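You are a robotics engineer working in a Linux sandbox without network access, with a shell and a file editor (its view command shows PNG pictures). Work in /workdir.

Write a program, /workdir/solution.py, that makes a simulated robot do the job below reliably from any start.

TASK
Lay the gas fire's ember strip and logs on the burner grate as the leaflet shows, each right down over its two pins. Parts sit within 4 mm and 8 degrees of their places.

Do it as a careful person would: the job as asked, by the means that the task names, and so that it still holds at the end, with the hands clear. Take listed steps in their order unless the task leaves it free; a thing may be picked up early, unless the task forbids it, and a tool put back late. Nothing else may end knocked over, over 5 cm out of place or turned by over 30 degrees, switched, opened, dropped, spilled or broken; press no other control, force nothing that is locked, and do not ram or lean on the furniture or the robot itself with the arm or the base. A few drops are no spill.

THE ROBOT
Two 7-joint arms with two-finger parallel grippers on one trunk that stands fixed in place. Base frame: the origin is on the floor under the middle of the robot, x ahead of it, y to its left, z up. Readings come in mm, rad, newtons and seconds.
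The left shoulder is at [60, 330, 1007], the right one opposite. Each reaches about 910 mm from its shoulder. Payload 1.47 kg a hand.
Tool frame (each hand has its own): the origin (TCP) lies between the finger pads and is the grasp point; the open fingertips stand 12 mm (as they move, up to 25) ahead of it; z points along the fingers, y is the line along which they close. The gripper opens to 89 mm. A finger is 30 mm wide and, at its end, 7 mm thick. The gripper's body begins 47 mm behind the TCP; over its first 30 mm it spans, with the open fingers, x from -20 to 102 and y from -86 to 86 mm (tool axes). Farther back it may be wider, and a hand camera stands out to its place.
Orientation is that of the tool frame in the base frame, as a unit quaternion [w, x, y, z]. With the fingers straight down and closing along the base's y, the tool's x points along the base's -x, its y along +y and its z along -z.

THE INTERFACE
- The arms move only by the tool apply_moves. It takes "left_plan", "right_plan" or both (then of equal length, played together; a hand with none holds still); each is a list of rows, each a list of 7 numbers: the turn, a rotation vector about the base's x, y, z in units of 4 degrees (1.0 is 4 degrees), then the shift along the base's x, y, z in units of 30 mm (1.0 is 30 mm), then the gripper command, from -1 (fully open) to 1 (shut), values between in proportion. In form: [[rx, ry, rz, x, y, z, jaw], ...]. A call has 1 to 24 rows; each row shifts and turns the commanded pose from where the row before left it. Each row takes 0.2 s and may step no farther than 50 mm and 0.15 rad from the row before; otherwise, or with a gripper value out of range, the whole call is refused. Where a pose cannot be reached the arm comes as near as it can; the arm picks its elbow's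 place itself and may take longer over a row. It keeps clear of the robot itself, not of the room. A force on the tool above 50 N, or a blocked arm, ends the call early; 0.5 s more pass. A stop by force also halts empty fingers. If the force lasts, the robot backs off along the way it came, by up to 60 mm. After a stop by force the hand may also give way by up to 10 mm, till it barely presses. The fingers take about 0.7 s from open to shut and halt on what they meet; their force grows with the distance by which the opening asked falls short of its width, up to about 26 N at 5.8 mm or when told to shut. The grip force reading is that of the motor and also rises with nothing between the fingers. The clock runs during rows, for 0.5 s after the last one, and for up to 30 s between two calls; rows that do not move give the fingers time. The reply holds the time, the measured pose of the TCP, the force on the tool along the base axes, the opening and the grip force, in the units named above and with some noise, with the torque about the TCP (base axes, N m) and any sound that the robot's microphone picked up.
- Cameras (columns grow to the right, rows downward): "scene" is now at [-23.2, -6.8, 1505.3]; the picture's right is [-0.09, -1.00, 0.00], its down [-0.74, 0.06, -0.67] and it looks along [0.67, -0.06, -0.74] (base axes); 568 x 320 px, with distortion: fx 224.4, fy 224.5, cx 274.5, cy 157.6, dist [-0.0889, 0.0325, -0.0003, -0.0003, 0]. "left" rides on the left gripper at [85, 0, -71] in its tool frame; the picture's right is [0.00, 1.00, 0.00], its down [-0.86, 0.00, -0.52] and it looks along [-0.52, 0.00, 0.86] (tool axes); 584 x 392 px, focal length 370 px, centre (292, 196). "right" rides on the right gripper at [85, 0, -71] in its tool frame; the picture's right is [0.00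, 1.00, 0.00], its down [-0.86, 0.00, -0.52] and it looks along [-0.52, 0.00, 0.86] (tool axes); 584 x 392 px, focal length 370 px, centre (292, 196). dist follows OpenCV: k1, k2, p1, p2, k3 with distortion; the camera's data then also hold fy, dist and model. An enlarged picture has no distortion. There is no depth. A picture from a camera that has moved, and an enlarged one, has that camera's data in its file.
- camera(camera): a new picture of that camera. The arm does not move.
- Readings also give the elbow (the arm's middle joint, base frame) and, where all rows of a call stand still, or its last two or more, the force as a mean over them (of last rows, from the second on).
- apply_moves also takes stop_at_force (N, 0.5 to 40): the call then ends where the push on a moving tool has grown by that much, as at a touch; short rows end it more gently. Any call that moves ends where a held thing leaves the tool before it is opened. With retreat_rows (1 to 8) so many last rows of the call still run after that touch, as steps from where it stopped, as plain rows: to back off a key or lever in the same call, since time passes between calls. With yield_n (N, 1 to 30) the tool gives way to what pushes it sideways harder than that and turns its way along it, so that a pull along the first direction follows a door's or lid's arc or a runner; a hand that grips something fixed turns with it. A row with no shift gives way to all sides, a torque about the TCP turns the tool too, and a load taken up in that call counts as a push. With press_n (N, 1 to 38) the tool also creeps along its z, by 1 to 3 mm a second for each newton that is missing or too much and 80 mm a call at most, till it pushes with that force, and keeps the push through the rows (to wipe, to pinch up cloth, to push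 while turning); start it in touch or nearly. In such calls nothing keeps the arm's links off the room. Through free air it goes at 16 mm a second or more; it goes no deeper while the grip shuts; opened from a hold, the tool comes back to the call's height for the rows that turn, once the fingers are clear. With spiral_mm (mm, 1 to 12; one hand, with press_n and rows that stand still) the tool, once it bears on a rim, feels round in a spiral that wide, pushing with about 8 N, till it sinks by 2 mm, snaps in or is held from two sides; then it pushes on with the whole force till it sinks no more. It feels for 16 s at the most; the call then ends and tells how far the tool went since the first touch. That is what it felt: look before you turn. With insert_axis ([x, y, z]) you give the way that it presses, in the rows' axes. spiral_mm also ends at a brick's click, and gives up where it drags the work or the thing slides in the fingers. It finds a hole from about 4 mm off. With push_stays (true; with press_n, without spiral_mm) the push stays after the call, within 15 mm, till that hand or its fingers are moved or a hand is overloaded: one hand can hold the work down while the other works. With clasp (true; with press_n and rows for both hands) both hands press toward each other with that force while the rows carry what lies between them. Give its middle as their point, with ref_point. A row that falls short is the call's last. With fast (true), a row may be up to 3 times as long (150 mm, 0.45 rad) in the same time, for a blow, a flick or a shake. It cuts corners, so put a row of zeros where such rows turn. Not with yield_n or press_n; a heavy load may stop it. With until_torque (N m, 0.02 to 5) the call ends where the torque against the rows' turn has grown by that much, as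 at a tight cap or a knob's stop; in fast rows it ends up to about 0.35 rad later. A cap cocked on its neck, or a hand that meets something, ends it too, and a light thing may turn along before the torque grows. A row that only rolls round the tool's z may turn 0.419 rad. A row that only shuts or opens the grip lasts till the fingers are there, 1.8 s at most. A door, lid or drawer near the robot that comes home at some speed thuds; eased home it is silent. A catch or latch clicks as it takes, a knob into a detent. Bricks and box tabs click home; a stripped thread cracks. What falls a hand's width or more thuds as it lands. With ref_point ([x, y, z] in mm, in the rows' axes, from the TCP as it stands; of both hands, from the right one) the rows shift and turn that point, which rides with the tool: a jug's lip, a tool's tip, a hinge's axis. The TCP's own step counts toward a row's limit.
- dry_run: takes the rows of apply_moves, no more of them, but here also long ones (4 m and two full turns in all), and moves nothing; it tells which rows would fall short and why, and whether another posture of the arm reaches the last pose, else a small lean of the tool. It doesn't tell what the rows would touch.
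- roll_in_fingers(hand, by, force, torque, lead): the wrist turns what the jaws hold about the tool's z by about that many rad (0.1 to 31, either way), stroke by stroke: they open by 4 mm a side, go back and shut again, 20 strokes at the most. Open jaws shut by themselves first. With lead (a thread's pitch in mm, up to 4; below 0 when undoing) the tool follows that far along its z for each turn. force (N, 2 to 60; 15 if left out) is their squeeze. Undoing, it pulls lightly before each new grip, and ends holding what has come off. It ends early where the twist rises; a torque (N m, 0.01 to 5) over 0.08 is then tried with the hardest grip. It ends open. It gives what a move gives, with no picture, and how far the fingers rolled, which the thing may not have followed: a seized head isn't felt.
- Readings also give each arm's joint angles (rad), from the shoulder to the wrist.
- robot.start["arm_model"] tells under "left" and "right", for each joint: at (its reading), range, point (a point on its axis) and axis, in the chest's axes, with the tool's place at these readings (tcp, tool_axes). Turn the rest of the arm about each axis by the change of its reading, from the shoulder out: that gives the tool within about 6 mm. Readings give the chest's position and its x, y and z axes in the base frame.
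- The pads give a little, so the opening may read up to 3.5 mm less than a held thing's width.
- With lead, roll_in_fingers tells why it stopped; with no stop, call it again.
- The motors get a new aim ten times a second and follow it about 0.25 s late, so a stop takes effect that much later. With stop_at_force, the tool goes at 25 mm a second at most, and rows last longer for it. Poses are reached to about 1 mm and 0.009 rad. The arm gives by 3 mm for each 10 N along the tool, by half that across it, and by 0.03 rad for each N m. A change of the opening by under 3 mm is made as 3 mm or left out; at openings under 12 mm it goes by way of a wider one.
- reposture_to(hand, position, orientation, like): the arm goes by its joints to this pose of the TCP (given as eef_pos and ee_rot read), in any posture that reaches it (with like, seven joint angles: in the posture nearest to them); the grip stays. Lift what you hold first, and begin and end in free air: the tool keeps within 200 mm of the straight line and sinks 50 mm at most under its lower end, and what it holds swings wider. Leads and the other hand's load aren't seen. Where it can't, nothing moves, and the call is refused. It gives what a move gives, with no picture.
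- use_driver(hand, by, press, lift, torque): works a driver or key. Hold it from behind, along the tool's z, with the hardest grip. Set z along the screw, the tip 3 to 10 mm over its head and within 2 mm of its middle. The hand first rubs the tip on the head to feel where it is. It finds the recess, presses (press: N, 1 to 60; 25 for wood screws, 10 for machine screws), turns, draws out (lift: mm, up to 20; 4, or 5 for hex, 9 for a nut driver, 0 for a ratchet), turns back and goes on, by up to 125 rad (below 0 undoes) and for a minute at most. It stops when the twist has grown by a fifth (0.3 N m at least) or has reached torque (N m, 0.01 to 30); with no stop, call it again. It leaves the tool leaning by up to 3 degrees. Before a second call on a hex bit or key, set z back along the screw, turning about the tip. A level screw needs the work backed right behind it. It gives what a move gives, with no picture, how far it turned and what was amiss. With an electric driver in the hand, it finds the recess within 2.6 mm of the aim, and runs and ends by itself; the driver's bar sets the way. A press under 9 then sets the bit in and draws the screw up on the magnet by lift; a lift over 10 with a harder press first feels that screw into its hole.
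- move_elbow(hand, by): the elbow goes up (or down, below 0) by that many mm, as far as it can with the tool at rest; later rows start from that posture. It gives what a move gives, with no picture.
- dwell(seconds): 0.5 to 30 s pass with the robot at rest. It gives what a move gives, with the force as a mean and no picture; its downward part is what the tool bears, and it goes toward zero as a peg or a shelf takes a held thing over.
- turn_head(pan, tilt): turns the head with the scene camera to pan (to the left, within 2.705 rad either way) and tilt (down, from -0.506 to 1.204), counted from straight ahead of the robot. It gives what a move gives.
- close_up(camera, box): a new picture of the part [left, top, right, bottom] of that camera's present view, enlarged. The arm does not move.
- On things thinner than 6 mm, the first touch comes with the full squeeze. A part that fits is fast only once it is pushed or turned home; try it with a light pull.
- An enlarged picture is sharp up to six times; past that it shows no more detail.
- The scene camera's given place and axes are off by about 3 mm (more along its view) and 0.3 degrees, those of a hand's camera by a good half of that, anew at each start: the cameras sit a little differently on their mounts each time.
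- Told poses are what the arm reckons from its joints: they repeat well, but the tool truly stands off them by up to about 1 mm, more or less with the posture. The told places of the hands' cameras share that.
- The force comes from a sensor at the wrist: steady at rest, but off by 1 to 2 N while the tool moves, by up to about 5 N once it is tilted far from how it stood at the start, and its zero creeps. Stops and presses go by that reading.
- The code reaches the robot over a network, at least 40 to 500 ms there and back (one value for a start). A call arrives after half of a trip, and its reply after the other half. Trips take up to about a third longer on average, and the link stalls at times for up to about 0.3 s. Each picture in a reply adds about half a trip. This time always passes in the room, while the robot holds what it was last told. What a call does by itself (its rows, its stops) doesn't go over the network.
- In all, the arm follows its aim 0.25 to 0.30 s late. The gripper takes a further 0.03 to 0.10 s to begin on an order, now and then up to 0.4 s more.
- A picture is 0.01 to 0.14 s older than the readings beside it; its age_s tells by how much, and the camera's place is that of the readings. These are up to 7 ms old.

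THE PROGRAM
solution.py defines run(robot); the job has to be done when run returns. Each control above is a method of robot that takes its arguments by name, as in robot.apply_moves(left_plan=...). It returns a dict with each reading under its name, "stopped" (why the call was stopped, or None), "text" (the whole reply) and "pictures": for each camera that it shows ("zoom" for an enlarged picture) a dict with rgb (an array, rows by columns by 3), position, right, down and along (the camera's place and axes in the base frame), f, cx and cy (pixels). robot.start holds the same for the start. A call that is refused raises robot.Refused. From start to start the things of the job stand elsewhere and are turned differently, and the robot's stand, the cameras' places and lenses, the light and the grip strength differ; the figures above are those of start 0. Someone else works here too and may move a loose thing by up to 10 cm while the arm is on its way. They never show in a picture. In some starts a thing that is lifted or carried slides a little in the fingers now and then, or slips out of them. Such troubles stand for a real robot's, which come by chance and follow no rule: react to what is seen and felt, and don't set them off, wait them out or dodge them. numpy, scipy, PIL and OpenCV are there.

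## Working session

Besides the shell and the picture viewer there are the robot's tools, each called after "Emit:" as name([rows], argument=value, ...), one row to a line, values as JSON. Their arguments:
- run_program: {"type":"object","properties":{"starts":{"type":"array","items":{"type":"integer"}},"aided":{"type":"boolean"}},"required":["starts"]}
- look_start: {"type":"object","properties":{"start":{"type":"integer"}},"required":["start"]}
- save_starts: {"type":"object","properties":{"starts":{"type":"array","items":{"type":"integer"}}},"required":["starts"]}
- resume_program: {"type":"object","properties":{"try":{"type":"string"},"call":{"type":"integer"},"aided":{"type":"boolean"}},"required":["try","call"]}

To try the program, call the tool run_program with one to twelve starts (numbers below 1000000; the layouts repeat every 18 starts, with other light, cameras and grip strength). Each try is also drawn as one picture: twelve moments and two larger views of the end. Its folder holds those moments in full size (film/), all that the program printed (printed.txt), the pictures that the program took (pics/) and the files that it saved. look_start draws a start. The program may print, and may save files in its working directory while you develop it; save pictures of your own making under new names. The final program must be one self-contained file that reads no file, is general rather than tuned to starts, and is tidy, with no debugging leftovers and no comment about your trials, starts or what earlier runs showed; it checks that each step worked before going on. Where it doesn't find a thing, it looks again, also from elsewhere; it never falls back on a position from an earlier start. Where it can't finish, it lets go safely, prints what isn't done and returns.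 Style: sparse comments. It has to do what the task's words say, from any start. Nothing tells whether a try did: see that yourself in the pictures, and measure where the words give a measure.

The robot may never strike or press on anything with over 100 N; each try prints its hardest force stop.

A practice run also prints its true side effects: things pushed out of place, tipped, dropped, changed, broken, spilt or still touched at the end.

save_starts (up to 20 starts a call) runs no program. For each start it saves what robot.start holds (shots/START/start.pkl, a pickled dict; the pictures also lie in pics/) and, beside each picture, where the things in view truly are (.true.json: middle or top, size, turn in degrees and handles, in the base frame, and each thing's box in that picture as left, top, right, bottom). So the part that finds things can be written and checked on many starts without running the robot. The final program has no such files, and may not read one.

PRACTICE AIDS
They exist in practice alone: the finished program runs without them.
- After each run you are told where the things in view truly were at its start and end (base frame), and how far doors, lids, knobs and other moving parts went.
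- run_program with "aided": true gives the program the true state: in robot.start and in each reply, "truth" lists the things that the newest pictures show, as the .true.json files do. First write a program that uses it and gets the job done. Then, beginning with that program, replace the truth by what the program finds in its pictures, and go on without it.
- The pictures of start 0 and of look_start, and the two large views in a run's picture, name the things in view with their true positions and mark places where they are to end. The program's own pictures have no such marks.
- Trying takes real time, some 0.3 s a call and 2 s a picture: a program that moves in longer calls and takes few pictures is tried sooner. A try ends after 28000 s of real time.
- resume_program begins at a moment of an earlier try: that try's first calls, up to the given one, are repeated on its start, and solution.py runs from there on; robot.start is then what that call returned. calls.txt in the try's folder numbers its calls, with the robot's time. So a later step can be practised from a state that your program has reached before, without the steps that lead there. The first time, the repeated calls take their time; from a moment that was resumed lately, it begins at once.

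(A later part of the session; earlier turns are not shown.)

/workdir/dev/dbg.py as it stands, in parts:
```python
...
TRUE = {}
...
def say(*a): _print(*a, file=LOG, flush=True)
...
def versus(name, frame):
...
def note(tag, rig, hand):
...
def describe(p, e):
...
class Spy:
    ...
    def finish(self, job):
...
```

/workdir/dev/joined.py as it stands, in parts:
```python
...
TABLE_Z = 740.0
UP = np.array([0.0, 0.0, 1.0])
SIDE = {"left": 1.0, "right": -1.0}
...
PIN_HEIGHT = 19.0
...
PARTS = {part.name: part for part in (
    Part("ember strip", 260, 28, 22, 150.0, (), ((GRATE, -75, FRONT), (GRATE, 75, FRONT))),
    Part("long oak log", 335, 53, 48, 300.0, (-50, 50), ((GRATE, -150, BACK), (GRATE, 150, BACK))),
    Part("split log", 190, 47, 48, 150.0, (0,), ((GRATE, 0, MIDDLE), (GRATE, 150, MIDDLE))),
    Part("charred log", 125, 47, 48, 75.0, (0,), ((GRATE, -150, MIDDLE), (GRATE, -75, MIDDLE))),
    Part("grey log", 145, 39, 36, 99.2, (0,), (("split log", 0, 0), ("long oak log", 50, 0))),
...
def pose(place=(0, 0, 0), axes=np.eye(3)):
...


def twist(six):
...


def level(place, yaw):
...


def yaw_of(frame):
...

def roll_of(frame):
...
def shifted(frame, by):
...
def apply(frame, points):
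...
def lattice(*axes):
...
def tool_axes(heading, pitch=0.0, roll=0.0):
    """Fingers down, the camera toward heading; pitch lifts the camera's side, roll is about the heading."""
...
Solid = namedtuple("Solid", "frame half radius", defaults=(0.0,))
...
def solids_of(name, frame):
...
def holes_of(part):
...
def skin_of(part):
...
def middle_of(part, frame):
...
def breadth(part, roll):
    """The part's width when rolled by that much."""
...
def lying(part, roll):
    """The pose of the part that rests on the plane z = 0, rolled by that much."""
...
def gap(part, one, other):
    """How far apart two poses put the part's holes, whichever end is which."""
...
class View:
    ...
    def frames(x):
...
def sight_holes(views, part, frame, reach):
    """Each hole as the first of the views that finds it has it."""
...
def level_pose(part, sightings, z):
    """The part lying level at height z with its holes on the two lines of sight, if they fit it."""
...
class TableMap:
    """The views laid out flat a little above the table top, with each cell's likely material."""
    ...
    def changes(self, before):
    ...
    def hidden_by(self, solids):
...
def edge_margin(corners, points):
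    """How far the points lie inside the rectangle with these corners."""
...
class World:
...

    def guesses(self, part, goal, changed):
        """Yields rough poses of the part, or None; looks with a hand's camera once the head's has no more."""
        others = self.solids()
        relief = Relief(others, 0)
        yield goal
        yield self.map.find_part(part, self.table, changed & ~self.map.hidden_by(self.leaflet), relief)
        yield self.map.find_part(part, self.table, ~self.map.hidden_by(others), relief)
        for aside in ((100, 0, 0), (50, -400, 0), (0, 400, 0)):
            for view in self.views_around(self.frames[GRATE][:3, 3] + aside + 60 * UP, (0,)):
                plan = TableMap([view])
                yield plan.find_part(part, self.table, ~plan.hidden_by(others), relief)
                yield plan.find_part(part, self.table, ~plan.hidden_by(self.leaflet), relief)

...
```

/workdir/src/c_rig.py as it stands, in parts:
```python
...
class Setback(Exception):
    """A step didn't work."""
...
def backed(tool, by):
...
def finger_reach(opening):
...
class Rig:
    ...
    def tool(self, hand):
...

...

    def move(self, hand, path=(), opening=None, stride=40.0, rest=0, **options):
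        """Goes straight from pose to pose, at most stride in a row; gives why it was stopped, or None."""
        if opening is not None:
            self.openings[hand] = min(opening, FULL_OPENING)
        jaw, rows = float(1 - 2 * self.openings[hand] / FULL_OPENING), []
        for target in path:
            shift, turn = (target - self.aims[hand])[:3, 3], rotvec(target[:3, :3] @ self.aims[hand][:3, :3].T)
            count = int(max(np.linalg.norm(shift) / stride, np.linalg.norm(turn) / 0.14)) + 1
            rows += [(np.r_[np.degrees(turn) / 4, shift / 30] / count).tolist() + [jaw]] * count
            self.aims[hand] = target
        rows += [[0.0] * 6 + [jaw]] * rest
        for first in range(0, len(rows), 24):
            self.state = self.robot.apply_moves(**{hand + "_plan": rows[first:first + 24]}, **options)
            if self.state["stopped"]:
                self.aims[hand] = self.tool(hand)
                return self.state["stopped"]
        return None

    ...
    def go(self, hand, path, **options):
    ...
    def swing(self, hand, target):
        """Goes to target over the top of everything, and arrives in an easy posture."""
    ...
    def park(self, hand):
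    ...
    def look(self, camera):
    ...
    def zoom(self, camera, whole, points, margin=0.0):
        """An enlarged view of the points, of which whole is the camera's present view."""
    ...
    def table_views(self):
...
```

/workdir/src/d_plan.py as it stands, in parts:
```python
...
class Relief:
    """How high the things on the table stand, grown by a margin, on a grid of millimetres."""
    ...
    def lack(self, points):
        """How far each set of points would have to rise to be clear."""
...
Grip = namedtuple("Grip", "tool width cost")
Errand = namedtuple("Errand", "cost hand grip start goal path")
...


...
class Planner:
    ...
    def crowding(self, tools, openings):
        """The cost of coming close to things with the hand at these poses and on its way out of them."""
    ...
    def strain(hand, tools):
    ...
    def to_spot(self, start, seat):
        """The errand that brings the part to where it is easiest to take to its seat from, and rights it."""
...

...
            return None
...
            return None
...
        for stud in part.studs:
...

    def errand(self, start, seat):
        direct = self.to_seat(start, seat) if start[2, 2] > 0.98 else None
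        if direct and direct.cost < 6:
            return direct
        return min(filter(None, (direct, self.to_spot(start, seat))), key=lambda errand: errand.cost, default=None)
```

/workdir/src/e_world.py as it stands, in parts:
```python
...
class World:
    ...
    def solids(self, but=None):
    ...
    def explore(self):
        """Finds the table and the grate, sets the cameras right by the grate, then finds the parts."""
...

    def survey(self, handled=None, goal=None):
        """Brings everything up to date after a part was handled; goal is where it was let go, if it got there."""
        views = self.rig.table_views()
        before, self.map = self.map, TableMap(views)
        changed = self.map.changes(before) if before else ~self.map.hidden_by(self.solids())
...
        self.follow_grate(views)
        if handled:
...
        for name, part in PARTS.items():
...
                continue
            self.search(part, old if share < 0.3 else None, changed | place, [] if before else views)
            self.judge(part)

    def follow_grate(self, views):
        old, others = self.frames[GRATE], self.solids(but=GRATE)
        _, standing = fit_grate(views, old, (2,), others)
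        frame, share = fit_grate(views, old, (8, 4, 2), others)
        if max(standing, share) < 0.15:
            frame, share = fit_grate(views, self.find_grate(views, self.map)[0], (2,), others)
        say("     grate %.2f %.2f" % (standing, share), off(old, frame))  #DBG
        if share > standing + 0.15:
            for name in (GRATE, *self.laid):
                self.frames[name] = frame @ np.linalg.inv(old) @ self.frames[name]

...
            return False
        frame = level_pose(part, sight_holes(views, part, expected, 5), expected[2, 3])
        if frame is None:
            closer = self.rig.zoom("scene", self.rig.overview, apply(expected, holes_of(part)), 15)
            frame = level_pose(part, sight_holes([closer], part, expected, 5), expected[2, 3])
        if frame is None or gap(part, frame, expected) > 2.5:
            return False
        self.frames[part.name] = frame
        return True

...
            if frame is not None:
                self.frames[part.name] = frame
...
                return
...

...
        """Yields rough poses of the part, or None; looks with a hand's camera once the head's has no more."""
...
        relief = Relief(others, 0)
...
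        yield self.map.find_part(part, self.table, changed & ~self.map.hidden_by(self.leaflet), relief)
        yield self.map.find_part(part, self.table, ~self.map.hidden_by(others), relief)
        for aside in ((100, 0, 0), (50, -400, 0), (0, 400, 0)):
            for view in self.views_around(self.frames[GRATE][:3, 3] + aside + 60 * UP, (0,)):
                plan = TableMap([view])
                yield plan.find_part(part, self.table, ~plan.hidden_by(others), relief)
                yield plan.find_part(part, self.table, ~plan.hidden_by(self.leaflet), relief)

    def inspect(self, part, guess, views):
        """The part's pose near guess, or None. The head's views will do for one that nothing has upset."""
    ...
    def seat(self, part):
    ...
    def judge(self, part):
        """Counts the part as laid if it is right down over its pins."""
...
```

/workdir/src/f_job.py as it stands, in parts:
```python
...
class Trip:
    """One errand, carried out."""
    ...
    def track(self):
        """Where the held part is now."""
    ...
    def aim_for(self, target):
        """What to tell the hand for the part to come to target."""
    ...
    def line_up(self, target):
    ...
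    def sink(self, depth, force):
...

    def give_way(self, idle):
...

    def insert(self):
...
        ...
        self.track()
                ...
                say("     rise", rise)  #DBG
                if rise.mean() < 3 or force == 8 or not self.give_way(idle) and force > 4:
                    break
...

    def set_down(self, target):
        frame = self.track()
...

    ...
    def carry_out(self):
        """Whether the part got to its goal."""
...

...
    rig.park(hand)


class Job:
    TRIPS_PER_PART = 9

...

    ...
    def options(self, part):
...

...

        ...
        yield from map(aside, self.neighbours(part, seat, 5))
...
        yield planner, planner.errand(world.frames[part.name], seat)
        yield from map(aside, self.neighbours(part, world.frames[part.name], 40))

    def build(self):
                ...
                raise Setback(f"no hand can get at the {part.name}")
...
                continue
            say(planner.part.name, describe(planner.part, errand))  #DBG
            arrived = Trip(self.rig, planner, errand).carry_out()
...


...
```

View /workdir/pics/m.png

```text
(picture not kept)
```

```bash
cd /workdir && python3 - <<'E'
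s=open('src/d_plan.py').read()
s=s.replace('''Errand = namedtuple("Errand", "cost hand grip start goal path")
''','''Errand = namedtuple("Errand", "cost hand grip start goal path")
# The shut fingers go from the tool pose first to last on a part's back, which rolls it.
Stroke = namedtuple("Stroke", "hand first last")
''')
s=s.replace('''    def errand(self, start, seat):
''','''    def stroke(self, start):
        """How to roll a part that lies on its side on the table back toward upright; or None."""
        part, roll = self.part, roll_of(start)
        flat, radius = level((*middle_of(part, start)[:2, 3], TABLE_Z), yaw_of(start)), 0.26 * (part.width + part.height)
        if abs(roll) < 0.6 or middle_of(part, start)[2, 3] > TABLE_Z + radius + 5 or abs(start[2, 0]) > 0.03:
            return None
        way, travel = np.sign(roll), radius * (abs(roll) - 0.25)
        if travel > 42:
            travel -= radius * 1.45
        landed = apply(flat @ pose((0, way * travel, 4)), skin_of(part))
        if self.tight.lack(landed) > 0 or edge_margin(self.table, landed).min() < 15:
            return None
        heading, lean, offset = lattice((-np.pi / 2, np.pi / 2), np.linspace(-0.5, 0.5, 5), (0, -22, 22, -34, 34)).T
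        tips = np.stack([offset, 0 * offset - way * (travel / 2 + 2), 0 * offset + breadth(part, roll + np.pi / 2)], 1)
        firsts = backed(flat @ pose(tips, tool_axes(heading, 0.0, lean)), finger_reach(0))
        lasts = shifted(firsts, 2 * way * travel * flat[:3, 1])
        costs = (lean / 0.4) ** 2 + abs(offset) / 30 + self.crowding(firsts, 0 * lean + 6) + self.crowding(lasts, 0 * lean + 6)
        for stud in part.studs:
            costs[abs(offset - stud) < 20 + PIN_HEIGHT * np.tan(abs(lean))] = np.inf
        costs = np.array([costs + self.strain(hand, firsts) + self.strain(hand, lasts) for hand in SIDE])
        hand, best = np.unravel_index(costs.argmin(), costs.shape)
        return Stroke(list(SIDE)[hand], firsts[best], lasts[best]) if np.isfinite(costs).any() else None

    def errand(self, start, seat):
''')
open('src/d_plan.py','w').write(s)

s=open('src/f_job.py').read()
old=s[s.index('    def insert(self):'):s.index('    def set_down(')]
s=s.replace(old,'''    def give_way(self, idle, goal):
        """Levels the part and moves it a little the way that the pins push it; whether they do."""
        frame = self.rig.tool(self.hand) @ self.held
        force, moment = self.rig.wrench(self.hand) - idle
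        moment += np.cross((self.rig.tool(self.hand) - frame)[:3, 3] / 1000, force)
        shift, turn = np.clip(0.6 * force * (1, 1, 0), -1.3, 1.3), np.clip(0.025 * moment[2], -0.008, 0.008)
        say("     wrench", force, moment * 10, "shift", shift, "%.2f" % np.degrees(turn))  #DBG
        target = level(frame[:3, 3] + shift + UP * abs(frame[2, 0]) * self.part.span / 2, yaw_of(frame) + turn)
        self.rig.move(self.hand, [self.aim_for(target)], stride=2, stop_at_force=6)
        return np.linalg.norm(shift) > 0.4

    def insert(self):
        """Lowers the part over its pins; tries a little to the sides if it comes down on their tips."""
        goal, feet = self.errand.goal, holes_of(self.part) * (1, 1, 0)
        goal = goal @ twist(MISS())  #DBG
        self.track()
        for x, y in ((0, 0), (0, 3), (0, -3), (3, 0), (-3, 0)):
            self.line_up(goal @ pose((x, y, PIN_HEIGHT + 7)))
            idle, rise = self.rig.wrench(self.hand), np.full(2, PIN_HEIGHT + 7)
            for force in (4, 4, 6, 8):
                self.sink(rise.max() + 1, force)
                note("lowered", self.rig, self.hand)  #DBG
                rise = apply(self.track(), feet)[:, 2] - goal[2, 3]
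                say("     rise", rise)  #DBG
                if rise.mean() < 3 or force == 8 or not self.give_way(idle, goal) and force > 4:
                    break
            if rise.mean() < PIN_HEIGHT - 8 and rise.max() < PIN_HEIGHT - 3:
                return
            self.rig.go(self.hand, [shifted(self.rig.aims[self.hand], (PIN_HEIGHT + 10 - rise.min()) * UP)], stride=5, rest=2)
            self.track()
        raise Setback(f"the {self.part.name} won't go over its pins")

''')
s=s.replace('def give_way(self, idle, goal)','def give_way(self, idle)').replace('give_way(idle, goal)','give_way(idle)')
s=s.replace('''class Job:''','''def roll_over(rig, stroke):
    hand, above = stroke.hand, shifted(stroke.first, 40 * UP)
    rig.swing(hand, above)
    rig.move(hand, [above], opening=0, stride=25, rest=2)
    touched = rig.move(hand, [shifted(stroke.first, -8 * UP)], stride=2.5, stop_at_force=3)
    note("touched %.1f" % (rig.tool(hand) - stroke.first)[2, 3], rig, hand)  #DBG
    if touched and abs((rig.tool(hand) - stroke.first)[2, 3]) < 7:
        rig.move(hand, [shifted(rig.aims[hand], (stroke.last - stroke.first)[:3, 3])], stride=3.6, press_n=5)
        note("stroked", rig, hand)  #DBG
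        rig.look(hand); say("     tilts", [t.get("tilt") for t in TRUE.values() if t.get("tilt")])  #DBG
        rig.aims[hand] = rig.tool(hand)
    rig.move(hand, [shifted(rig.aims[hand], 40 * UP)], stride=8)
    rig.park(hand)


class Job:''')
s=s.replace('''        yield planner, planner.errand(world''','''        yield planner, planner.stroke(world.frames[part.name])
        yield planner, planner.errand(world''')
s=s.replace('''            say(planner.part.name, describe''','''            if isinstance(errand, Stroke):
                say(part.name, "stroke", errand.hand)  #DBG
                roll_over(self.rig, errand)
                world.survey(part)
                continue
            say(planner.part.name, describe''')
open('src/f_job.py','w').write(s)

s=open('src/c_rig.py').read()
s=s.replace('''    def move(self''','''    def wrench(self, hand):
        return np.array([self.state[hand + "_ft_force"], self.state[hand + "_moment"]])

    def move(self''')
open('src/c_rig.py','w').write(s)

s=open('src/e_world.py').read()
old=s[s.index('    def survey(self'):s.index('    def follow_grate')]
s=s.replace(old,'''    def survey(self, handled=None, goal=None):
        """Brings everything up to date after a part was handled; goal is where it was let go, if it got there."""
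        views = self.rig.table_views()
        before, self.map = self.map, TableMap(views)
        changed = self.map.changes(before) if before else ~self.map.hidden_by(self.solids())
        explained = solids_of(handled.name, self.frames.pop(handled.name)) if handled else []
        self.follow_grate(views)
        if handled:
            if not self.confirm(handled, goal, views):
                self.search(handled, goal, changed | self.map.hidden_by(explained))
            self.judge(handled)
            if handled.name in self.frames:
                explained += solids_of(handled.name, self.frames[handled.name])
        unexplained = changed & ~self.map.hidden_by([Solid(solid.frame, solid.half + 10) for solid in explained])
        for name, part in PARTS.items():
            old = self.frames.get(name)
            share = 1.0 if old is None else unexplained[self.map.hidden_by(solids_of(name, old))].mean()
            if part is handled or share < (0.6 if name in self.laid else 0.08) or self.confirm(part, old, views):
                continue
            self.search(part, old if share < 0.3 else None, changed | (share < 1), [] if before else views)
            self.judge(part)

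''')
old=s[s.index('    def confirm(self'):s.index('    def guesses(')]
s=s.replace(old,'''    def confirm(self, part, expected, views):
        """Whether the head sees the part upright where it is expected."""
        if expected is None or expected[2, 2] < 0.999:
            return False
        frame = level_pose(part, sight_holes(views, part, expected, 5), expected[2, 3])
        if frame is None:
            closer = self.rig.zoom("scene", self.rig.overview, apply(expected, holes_of(part)), 15)
            frame = level_pose(part, sight_holes([closer], part, expected, 5), expected[2, 3])
        if frame is None or gap(part, frame, expected) > 2.5:
            return False
        self.frames[part.name] = frame
        return True

    def search(self, part, expected, changed, views=()):
        """Looks for the part; its pose stays as it is if it isn't found."""
        for guess in self.guesses(part, expected, changed):
            frame = None if guess is None else self.inspect(part, guess, views)
            if frame is not None:
                self.frames[part.name] = frame
                if not views: say("  found", part.name, "%s roll %.0f pitch %.0f %s" % (middle_of(part, frame)[:3, 3], np.degrees(roll_of(frame)), np.degrees(np.arcsin(frame[2, 0])), versus(part.name, frame)))  #DBG
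                return
        say("  NOT FOUND", part.name, TRUE.get(part.name))  #DBG

''')
s=s.replace('''    def guesses(self, part, goal, changed):''','''    def guesses(self, part, expected, changed):''').replace('''        others = self.solids()
        relief = Relief(others, 0)
        yield goal
''','''        others = self.solids(but=part.name)
        relief = Relief(others, 0)
        yield expected
''')
s=s.replace("changed | (share < 1), [] if before else views)","changed | place, [] if before else views)")
s=s.replace('''            share = 1.0 if old is None else unexplained[self.map.hidden_by(solids_of(name, old))].mean()
''','''            place = self.map.hidden_by([] if old is None else solids_of(name, old))
            share = unexplained[place].mean() if place.any() else 1.0
''')
open('src/e_world.py','w').write(s)
E
cat >> dev/dbg.py <<'E'
def MISS(): return np.zeros(6)
E
cat > dev/e6.py <<'E'

def topple(job, part, rng):
    global landings
    keep = landings; sg = rng.choice([-1, 1])
    landings = lambda part, roll: [(shifted(lying(part, sg * a), d * UP), d / 10 - a) for a in (1.0, 1.2) for d in (6, 12)]
    planner = job.planner(part); e = planner.to_spot(job.world.frames[part.name], job.world.seat(part)); landings = keep
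    if e is None: return say("no topple", part.name)
    say("TOPPLE", part.name, describe(part, e)); Trip(job.rig, planner, e).carry_out(); job.world.survey(part)

def run(robot):
    robot = Spy(robot); job = Job(robot); W = job.world
    rng = np.random.default_rng(int(abs(robot.start["left_eef_pos"][0]) * 10))
    try:
        W.explore()
        for name in rng.permutation(list(PARTS))[:4]:
            part = PARTS[name]; topple(job, part, rng)
            for _ in range(3):
                if name not in W.frames or W.frames[name][2, 2] > .9: break
                s = job.planner(part).stroke(W.frames[name]); say(name, "stroke", s and s.hand)
                if s is None: break
                roll_over(job.rig, s); W.survey(part)
    finally: robot.finish(W)
E
python3 build.py dev/e6.py
```

```text
1687 lines
```

Emit:
run_program(starts=[1,4,7,8], aided=true)

```text
start 1: the program ran to its end; ended at 328 s after 224 calls; force stops 0; side effects: none; picture: runs/016_start1/film.png
truly, at the start (base frame, mm): burner grate middle [648.0, -125.0, 778.0], turned -89.0 degrees; ember strip middle [746.0, 244.0, 751.0], turned -7.0 degrees; long oak log middle [749.0, 133.0, 773.0], turned 1.0 degrees; charred log middle [627.0, -605.0, 773.0], turned 102.0 degrees; split log middle [640.0, -372.0, 773.0], turned 6.0 degrees; birch log middle [677.0, -472.0, 767.0], turned -1.0 degrees; grey log middle [575.0, 368.0, 767.0], turned -56.0 degrees; thin branch middle [916.0, -491.0, 753.0], turned 152.0 degrees
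truly, at the end (base frame, mm): burner grate middle [648.0, -125.0, 778.0], turned -89.0 degrees; ember strip middle [746.0, 244.0, 751.0], turned -7.0 degrees; long oak log middle [872.0, 418.0, 773.0], turned -30.0 degrees; charred log middle [718.0, -616.0, 773.0], turned 120.0 degrees; split log middle [704.0, -400.0, 773.0], turned 4.0 degrees; birch log middle [677.0, -472.0, 767.0], turned -1.0 degrees; grey log middle [575.0, 368.0, 767.0], turned -56.0 degrees; thin branch middle [609.0, -596.0, 753.0], turned 122.0 degrees
Setback: the fingers met something over the split log.
laid 0 calls 224 real 416

start 4: the program ran to its end; ended at 402 s after 255 calls; force stops 0; side effects: ls rear broken; picture: runs/016_start4/film.png
truly, at the start (base frame, mm): burner grate middle [685.0, -117.0, 778.0], turned -83.0 degrees; ember strip middle [690.0, 224.0, 751.0], turned -2.0 degrees; long oak log middle [701.0, 150.0, 773.0], turned 5.0 degrees; charred log middle [614.0, -564.0, 773.0], turned -43.0 degrees; split log middle [696.0, -377.0, 773.0], turned 3.0 degrees; birch log middle [671.0, -454.0, 767.0], turned -8.0 degrees; grey log middle [729.0, 334.0, 767.0], turned 70.0 degrees; thin branch middle [854.0, -570.0, 753.0], turned 161.0 degrees
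truly, at the end (base frame, mm): burner grate middle [685.0, -117.0, 778.0], turned -83.0 degrees; ember strip middle [690.0, 224.0, 751.0], turned -2.0 degrees; long oak log middle [8347.0, 7469.0, -59973.0], turned 9.0 degrees; charred log middle [609.0, -644.0, 773.0], turned -29.0 degrees; split log middle [631.0, -593.0, 773.0], turned -29.0 degrees; birch log middle [680.0, -443.0, 767.0], turned 0.0 degrees; grey log middle [729.0, 334.0, 767.0], turned 70.0 degrees; thin branch middle [854.0, -570.0, 753.0], turned 161.0 degrees
laid 0 calls 255 real 493

start 7: the program ran to its end; ended at 315 s after 220 calls; force stops 0; side effects: none; picture: runs/016_start7/film.png
truly, at the start (base frame, mm): burner grate middle [681.0, -95.0, 778.0], turned -92.0 degrees; ember strip middle [711.0, 232.0, 751.0], turned -1.0 degrees; long oak log middle [704.0, 160.0, 773.0], turned 0.0 degrees; charred log middle [630.0, -593.0, 773.0], turned 34.0 degrees; split log middle [668.0, -372.0, 773.0], turned 0.0 degrees; birch log middle [669.0, -454.0, 767.0], turned 13.0 degrees; grey log middle [691.0, 351.0, 767.0], turned 74.0 degrees; thin branch middle [853.0, -505.0, 753.0], turned 80.0 degrees
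truly, at the end (base frame, mm): burner grate middle [681.0, -95.0, 778.0], turned -92.0 degrees; ember strip middle [786.0, 260.0, 751.0], turned -30.0 degrees; long oak log middle [938.0, 371.0, 762.0], turned 120.0 degrees; charred log middle [630.0, -593.0, 773.0], turned 34.0 degrees; split log middle [620.0, -304.0, 773.0], turned 0.0 degrees; birch log middle [669.0, -459.0, 767.0], turned 16.0 degrees; grey log middle [652.0, 395.0, 767.0], turned 61.0 degrees; thin branch middle [853.0, -505.0, 753.0], turned 80.0 degrees
laid 0 calls 220 real 405

start 8: the program ran to its end; ended at 276 s after 204 calls; force stops 0; side effects: none; picture: runs/016_start8/film.png
truly, at the start (base frame, mm): burner grate middle [717.0, 15.0, 778.0], turned 1.0 degrees; ember strip middle [669.0, 276.0, 751.0], turned 2.0 degrees; long oak log middle [727.0, 213.0, 773.0], turned 0.0 degrees; charred log middle [591.0, -531.0, 773.0], turned 147.0 degrees; split log middle [628.0, -248.0, 773.0], turned 2.0 degrees; birch log middle [661.0, -416.0, 767.0], turned -13.0 degrees; grey log middle [709.0, 433.0, 767.0], turned -33.0 degrees; thin branch middle [818.0, -379.0, 753.0], turned -106.0 degrees
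truly, at the end (base frame, mm): burner grate middle [717.0, 15.0, 778.0], turned 1.0 degrees; ember strip middle [666.0, 385.0, 751.0], turned -29.0 degrees; long oak log middle [727.0, 213.0, 773.0], turned 0.0 degrees; charred log middle [612.0, -494.0, 773.0], turned 151.0 degrees; split log middle [700.0, -204.0, 773.0], turned 0.0 degrees; birch log middle [660.0, -334.0, 767.0], turned -1.0 degrees; grey log middle [709.0, 433.0, 767.0], turned -33.0 degrees; thin branch middle [818.0, -379.0, 753.0], turned -106.0 degrees
laid 0 calls 204 real 357
```

```bash
cd /workdir; ls; ls runs | tail -20; wc -l src/*.py dev/*.py
```

```text
build.py
dev
mont.py
pics
runs
shots
solution.py
src
start0
013_start16
013_start4
013_start8
014_start11
014_start2
014_start3
014_start8
014_start9
015_start11
015_start12
015_start15
015_start16
015_start17
015_start2
015_start3
015_start9
016_start1
016_start4
016_start7
016_start8
   208 src/a_kit.py
   517 src/b_vision.py
   164 src/c_rig.py
   268 src/d_plan.py
   189 src/e_world.py
   266 src/f_job.py
    37 dev/a1.py
    67 dev/a2.py
    16 dev/a3.py
    13 dev/a4.py
    26 dev/a5.py
   106 dev/base0.py
    53 dev/dbg.py
    38 dev/e1.py
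    29 dev/e2.py
    22 dev/e3.py
    13 dev/e4.py
    62 dev/e5.py
    22 dev/e6.py
  1547 dev/joined.py
    26 dev/lib.py
    11 dev/score.py
    14 dev/st.py
    24 dev/t1.py
    24 dev/t10.py
    30 dev/t2.py
    13 dev/t3.py
    23 dev/t4.py
     9 dev/t5.py
    17 dev/t6.py
    20 dev/t7.py
    12 dev/t8.py
    15 dev/t9.py
    12 dev/util.py
    47 dev/vis0.py
  3960 total
```

```bash
cd /workdir; grep -E "TOPPLE|stroke|touched|tilts|found|NOT|!!" runs/016_start*/log.txt | cut -c1-220; cat dev/e6.py
```

```text
runs/016_start1/log.txt:TOPPLE charred log right cost 3.6 f+1 o+0 p-0 r-0 d10 to [ 717.5 -614.9  764.6] -60
runs/016_start1/log.txt:  found charred log [ 717.6 -616.3  764. ] roll 0 pitch 0 true(-0.1 0.5 -0.5 yaw 0.1 tilt 0)
runs/016_start1/log.txt:TOPPLE split log right cost 5.4 f+1 o+0 p-0 r+12 d10 to [ 700.  -420.2  758.6] 0
runs/016_start1/log.txt:!! Setback: the fingers met something over the split log.
runs/016_start1/log.txt:  found split log [ 703.1 -399.8  764. ] roll 0 pitch 0 true(0.9 -0.2 -0.5 yaw -0.2 tilt 0)
runs/016_start1/log.txt:TOPPLE long oak log left cost 8.9 f+1 o-0 p+10 r+0 d8 to [870.1 417.5 766.8] -30
runs/016_start1/log.txt:  found long oak log [870.9 418.4 764. ] roll 0 pitch 0 true(1.2 0.2 -0.5 yaw -0.2 tilt 0)
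runs/016_start1/log.txt:TOPPLE thin branch right cost 8.9 f+1 o-55 p+30 r+0 d1 to [ 609.5 -594.5  760.1] -60
runs/016_start1/log.txt:  found thin branch [ 632.4 -581.5  753. ] roll -112 pitch -0 true(-0.1 -2.1 -0.1 yaw 0.4 tilt 110)
runs/016_start1/log.txt:thin branch stroke right
runs/016_start1/log.txt:   #199 touched -1.1 t301 err [0. 0. 0.] [0. 0. 0.] F [-0.2, 0.6, 1.0] o 0.0 q4,7 [1.473, -0.939] stopped in row 20 (right hand): the force on the tool changed by as mu 
runs/016_start1/log.txt:   #200 stroked t304 err [-1.2 -0.7 -2. ] [-0.1 -0.1  0. ] F [-0.1, -0.7, 2.5] o 0.0 q4,7 [1.635, -1.009]  
runs/016_start1/log.txt:     tilts [13]
runs/016_start1/log.txt:  found thin branch [ 608.6 -595.5  753. ] roll 0 pitch 0 true(0.6 0.1 0.0 yaw 0.3 tilt 0)
runs/016_start1/log.txt:!! laid 0 calls 224 real 416
runs/016_start4/log.txt:TOPPLE long oak log left cost 14.3 f+1 o+0 p-0 r-0 d10 to [680.  495.2 766.8] 0
runs/016_start4/log.txt:  NOT FOUND long oak log {'name': 'long oak log', 'centre': [8347.0, 7469.0, -59973.0], 'size': [335.0, 53.0, 67.0], 'yaw': 9.0, 'tilt': 36, 'foot_top_z': [-60016.0, -59929.0]}
runs/016_start4/log.txt:TOPPLE charred log right cost 3.9 f+1 o+0 p-0 r-0 d10 to [ 609.9 -642.5  764.6] -30
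runs/016_start4/log.txt:  found charred log [ 608.3 -643.9  764. ] roll 0 pitch 0 true(0.7 0.3 -0.5 yaw -0.2 tilt 0)
runs/016_start4/log.txt:  NOT FOUND long oak log {'name': 'long oak log', 'centre': [8347.0, 7469.0, -59973.0], 'size': [335.0, 53.0, 67.0], 'yaw': 9.0, 'tilt': 36, 'foot_top_z': [-60016.0, -59929.0]}
runs/016_start4/log.txt:TOPPLE split log right cost 6.1 f+1 o+12 p-0 r-0 d13 to [ 629.9 -592.5  764.6] -30
runs/016_start4/log.txt:  found split log [ 631.  -592.9  764. ] roll 0 pitch 0 true(0.0 -0.1 -0.5 yaw -0.0 tilt 0)
runs/016_start4/log.txt:  NOT FOUND long oak log {'name': 'long oak log', 'centre': [8347.0, 7469.0, -59973.0], 'size': [335.0, 53.0, 67.0], 'yaw': 9.0, 'tilt': 36, 'foot_top_z': [-60016.0, -59929.0]}
runs/016_start4/log.txt:  found birch log [ 673.2 -434.2  759.9] roll -40 pitch -0 true(0.1 0.2 0.0 yaw 0.3 tilt 44)
runs/016_start4/log.txt:TOPPLE birch log right cost 4.7 f+1 o+0 p-0 r+21 d10 to [ 680.  -440.1  756.8] 0
runs/016_start4/log.txt:  found birch log [ 679.8 -443.4  758. ] roll 0 pitch 0 true(0.2 0.4 -0.5 yaw -0.5 tilt 0)
runs/016_start4/log.txt:  NOT FOUND long oak log {'name': 'long oak log', 'centre': [8347.0, 7469.0, -59973.0], 'size': [335.0, 53.0, 67.0], 'yaw': 9.0, 'tilt': 36, 'foot_top_z': [-60016.0, -59929.0]}
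runs/016_start4/log.txt:!! laid 0 calls 255 real 493
runs/016_start7/log.txt:   refused reposture_to it found no way there; nothing moved
runs/016_start7/log.txt:TOPPLE long oak log left cost 12.8 f+1 o+0 p-0 r-0 d10 to [877.5 335.1 766.8] 120
runs/016_start7/log.txt:  found long oak log [929.4 364.9 764.5] roll -140 pitch -0 true(-1.0 -6.5 -0.9 yaw -0.1 tilt 129)
runs/016_start7/log.txt:long oak log stroke None
runs/016_start7/log.txt:TOPPLE grey log left cost 6.4 f+1 o+0 p-0 r-0 d8 to [653.1 392.4 762.8] 60
runs/016_start7/log.txt:  found grey log [651.5 394.  758. ] roll 0 pitch 0 true(1.1 0.0 -0.5 yaw 0.3 tilt 0)
runs/016_start7/log.txt:TOPPLE ember strip left cost 5.6 f+1 o+12 p-0 r-0 d8 to [784.6 258.  760.2] -30
runs/016_start7/log.txt:  found ember strip [785.8 258.9 751. ] roll 0 pitch 0 true(-0.4 1.1 0.0 yaw -0.1 tilt 0)
runs/016_start7/log.txt:TOPPLE split log right cost 4.8 f+1 o+0 p-10 r-0 d13 to [ 620.  -304.8  764.6] 0
runs/016_start7/log.txt:  found split log [ 620.5 -304.6  764. ] roll 0 pitch 0 true(-0.5 0.6 -0.5 yaw -0.5 tilt 0)
runs/016_start7/log.txt:  found birch log [ 669.7 -459.2  758. ] roll 0 pitch 0 true(-0.6 0.4 -0.5 yaw -0.5 tilt 0)
runs/016_start7/log.txt:!! laid 0 calls 220 real 405
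runs/016_start8/log.txt:TOPPLE ember strip left cost 6.9 f+1 o+25 p-0 r-0 d8 to [664.6 383.  760.2] -30
runs/016_start8/log.txt:  found ember strip [666.9 385.9 751. ] roll 0 pitch 0 true(-0.3 -1.3 0.0 yaw 0.3 tilt 0)
runs/016_start8/log.txt:TOPPLE split log right cost 4.7 f+1 o+0 p-10 r-0 d10 to [ 700.  -204.8  764.6] 0
runs/016_start8/log.txt:  found split log [ 700.3 -203.3  764. ] roll 0 pitch 0 true(-0.3 -0.7 -0.5 yaw 0.1 tilt 0)
runs/016_start8/log.txt:TOPPLE birch log right cost 3.8 f+1 o+0 p-0 r-0 d8 to [ 660.  -334.9  762.8] 0
runs/016_start8/log.txt:  found birch log [ 659.9 -331.8  758. ] roll 0 pitch 0 true(0.1 -2.2 -0.5 yaw -0.3 tilt 0)
runs/016_start8/log.txt:TOPPLE charred log right cost 3.3 f+1 o+0 p-0 r-0 d10 to [ 609.9 -492.5  764.6] -30
runs/016_start8/log.txt:  found charred log [ 612.2 -493.4  764. ] roll 0 pitch 0 true(0.2 -0.6 -0.5 yaw 0.6 tilt 0)
runs/016_start8/log.txt:!! laid 0 calls 204 real 357

def topple(job, part, rng):
    global landings
    keep = landings; sg = rng.choice([-1, 1])
    landings = lambda part, roll: [(shifted(lying(part, sg * a), d * UP), d / 10 - a) for a in (1.0, 1.2) for d in (6, 12)]
    planner = job.planner(part); e = planner.to_spot(job.world.frames[part.name], job.world.seat(part)); landings = keep
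    if e is None: return say("no topple", part.name)
    say("TOPPLE", part.name, describe(part, e)); Trip(job.rig, planner, e).carry_out(); job.world.survey(part)

def run(robot):
    robot = Spy(robot); job = Job(robot); W = job.world
    rng = np.random.default_rng(int(abs(robot.start["left_eef_pos"][0]) * 10))
    try:
        W.explore()
        for name in rng.permutation(list(PARTS))[:4]:
            part = PARTS[name]; topple(job, part, rng)
            for _ in range(3):
                if name not in W.frames or W.frames[name][2, 2] > .9: break
                s = job.planner(part).stroke(W.frames[name]); say(name, "stroke", s and s.hand)
                if s is None: break
                roll_over(job.rig, s); W.survey(part)
    finally: robot.finish(W)
```

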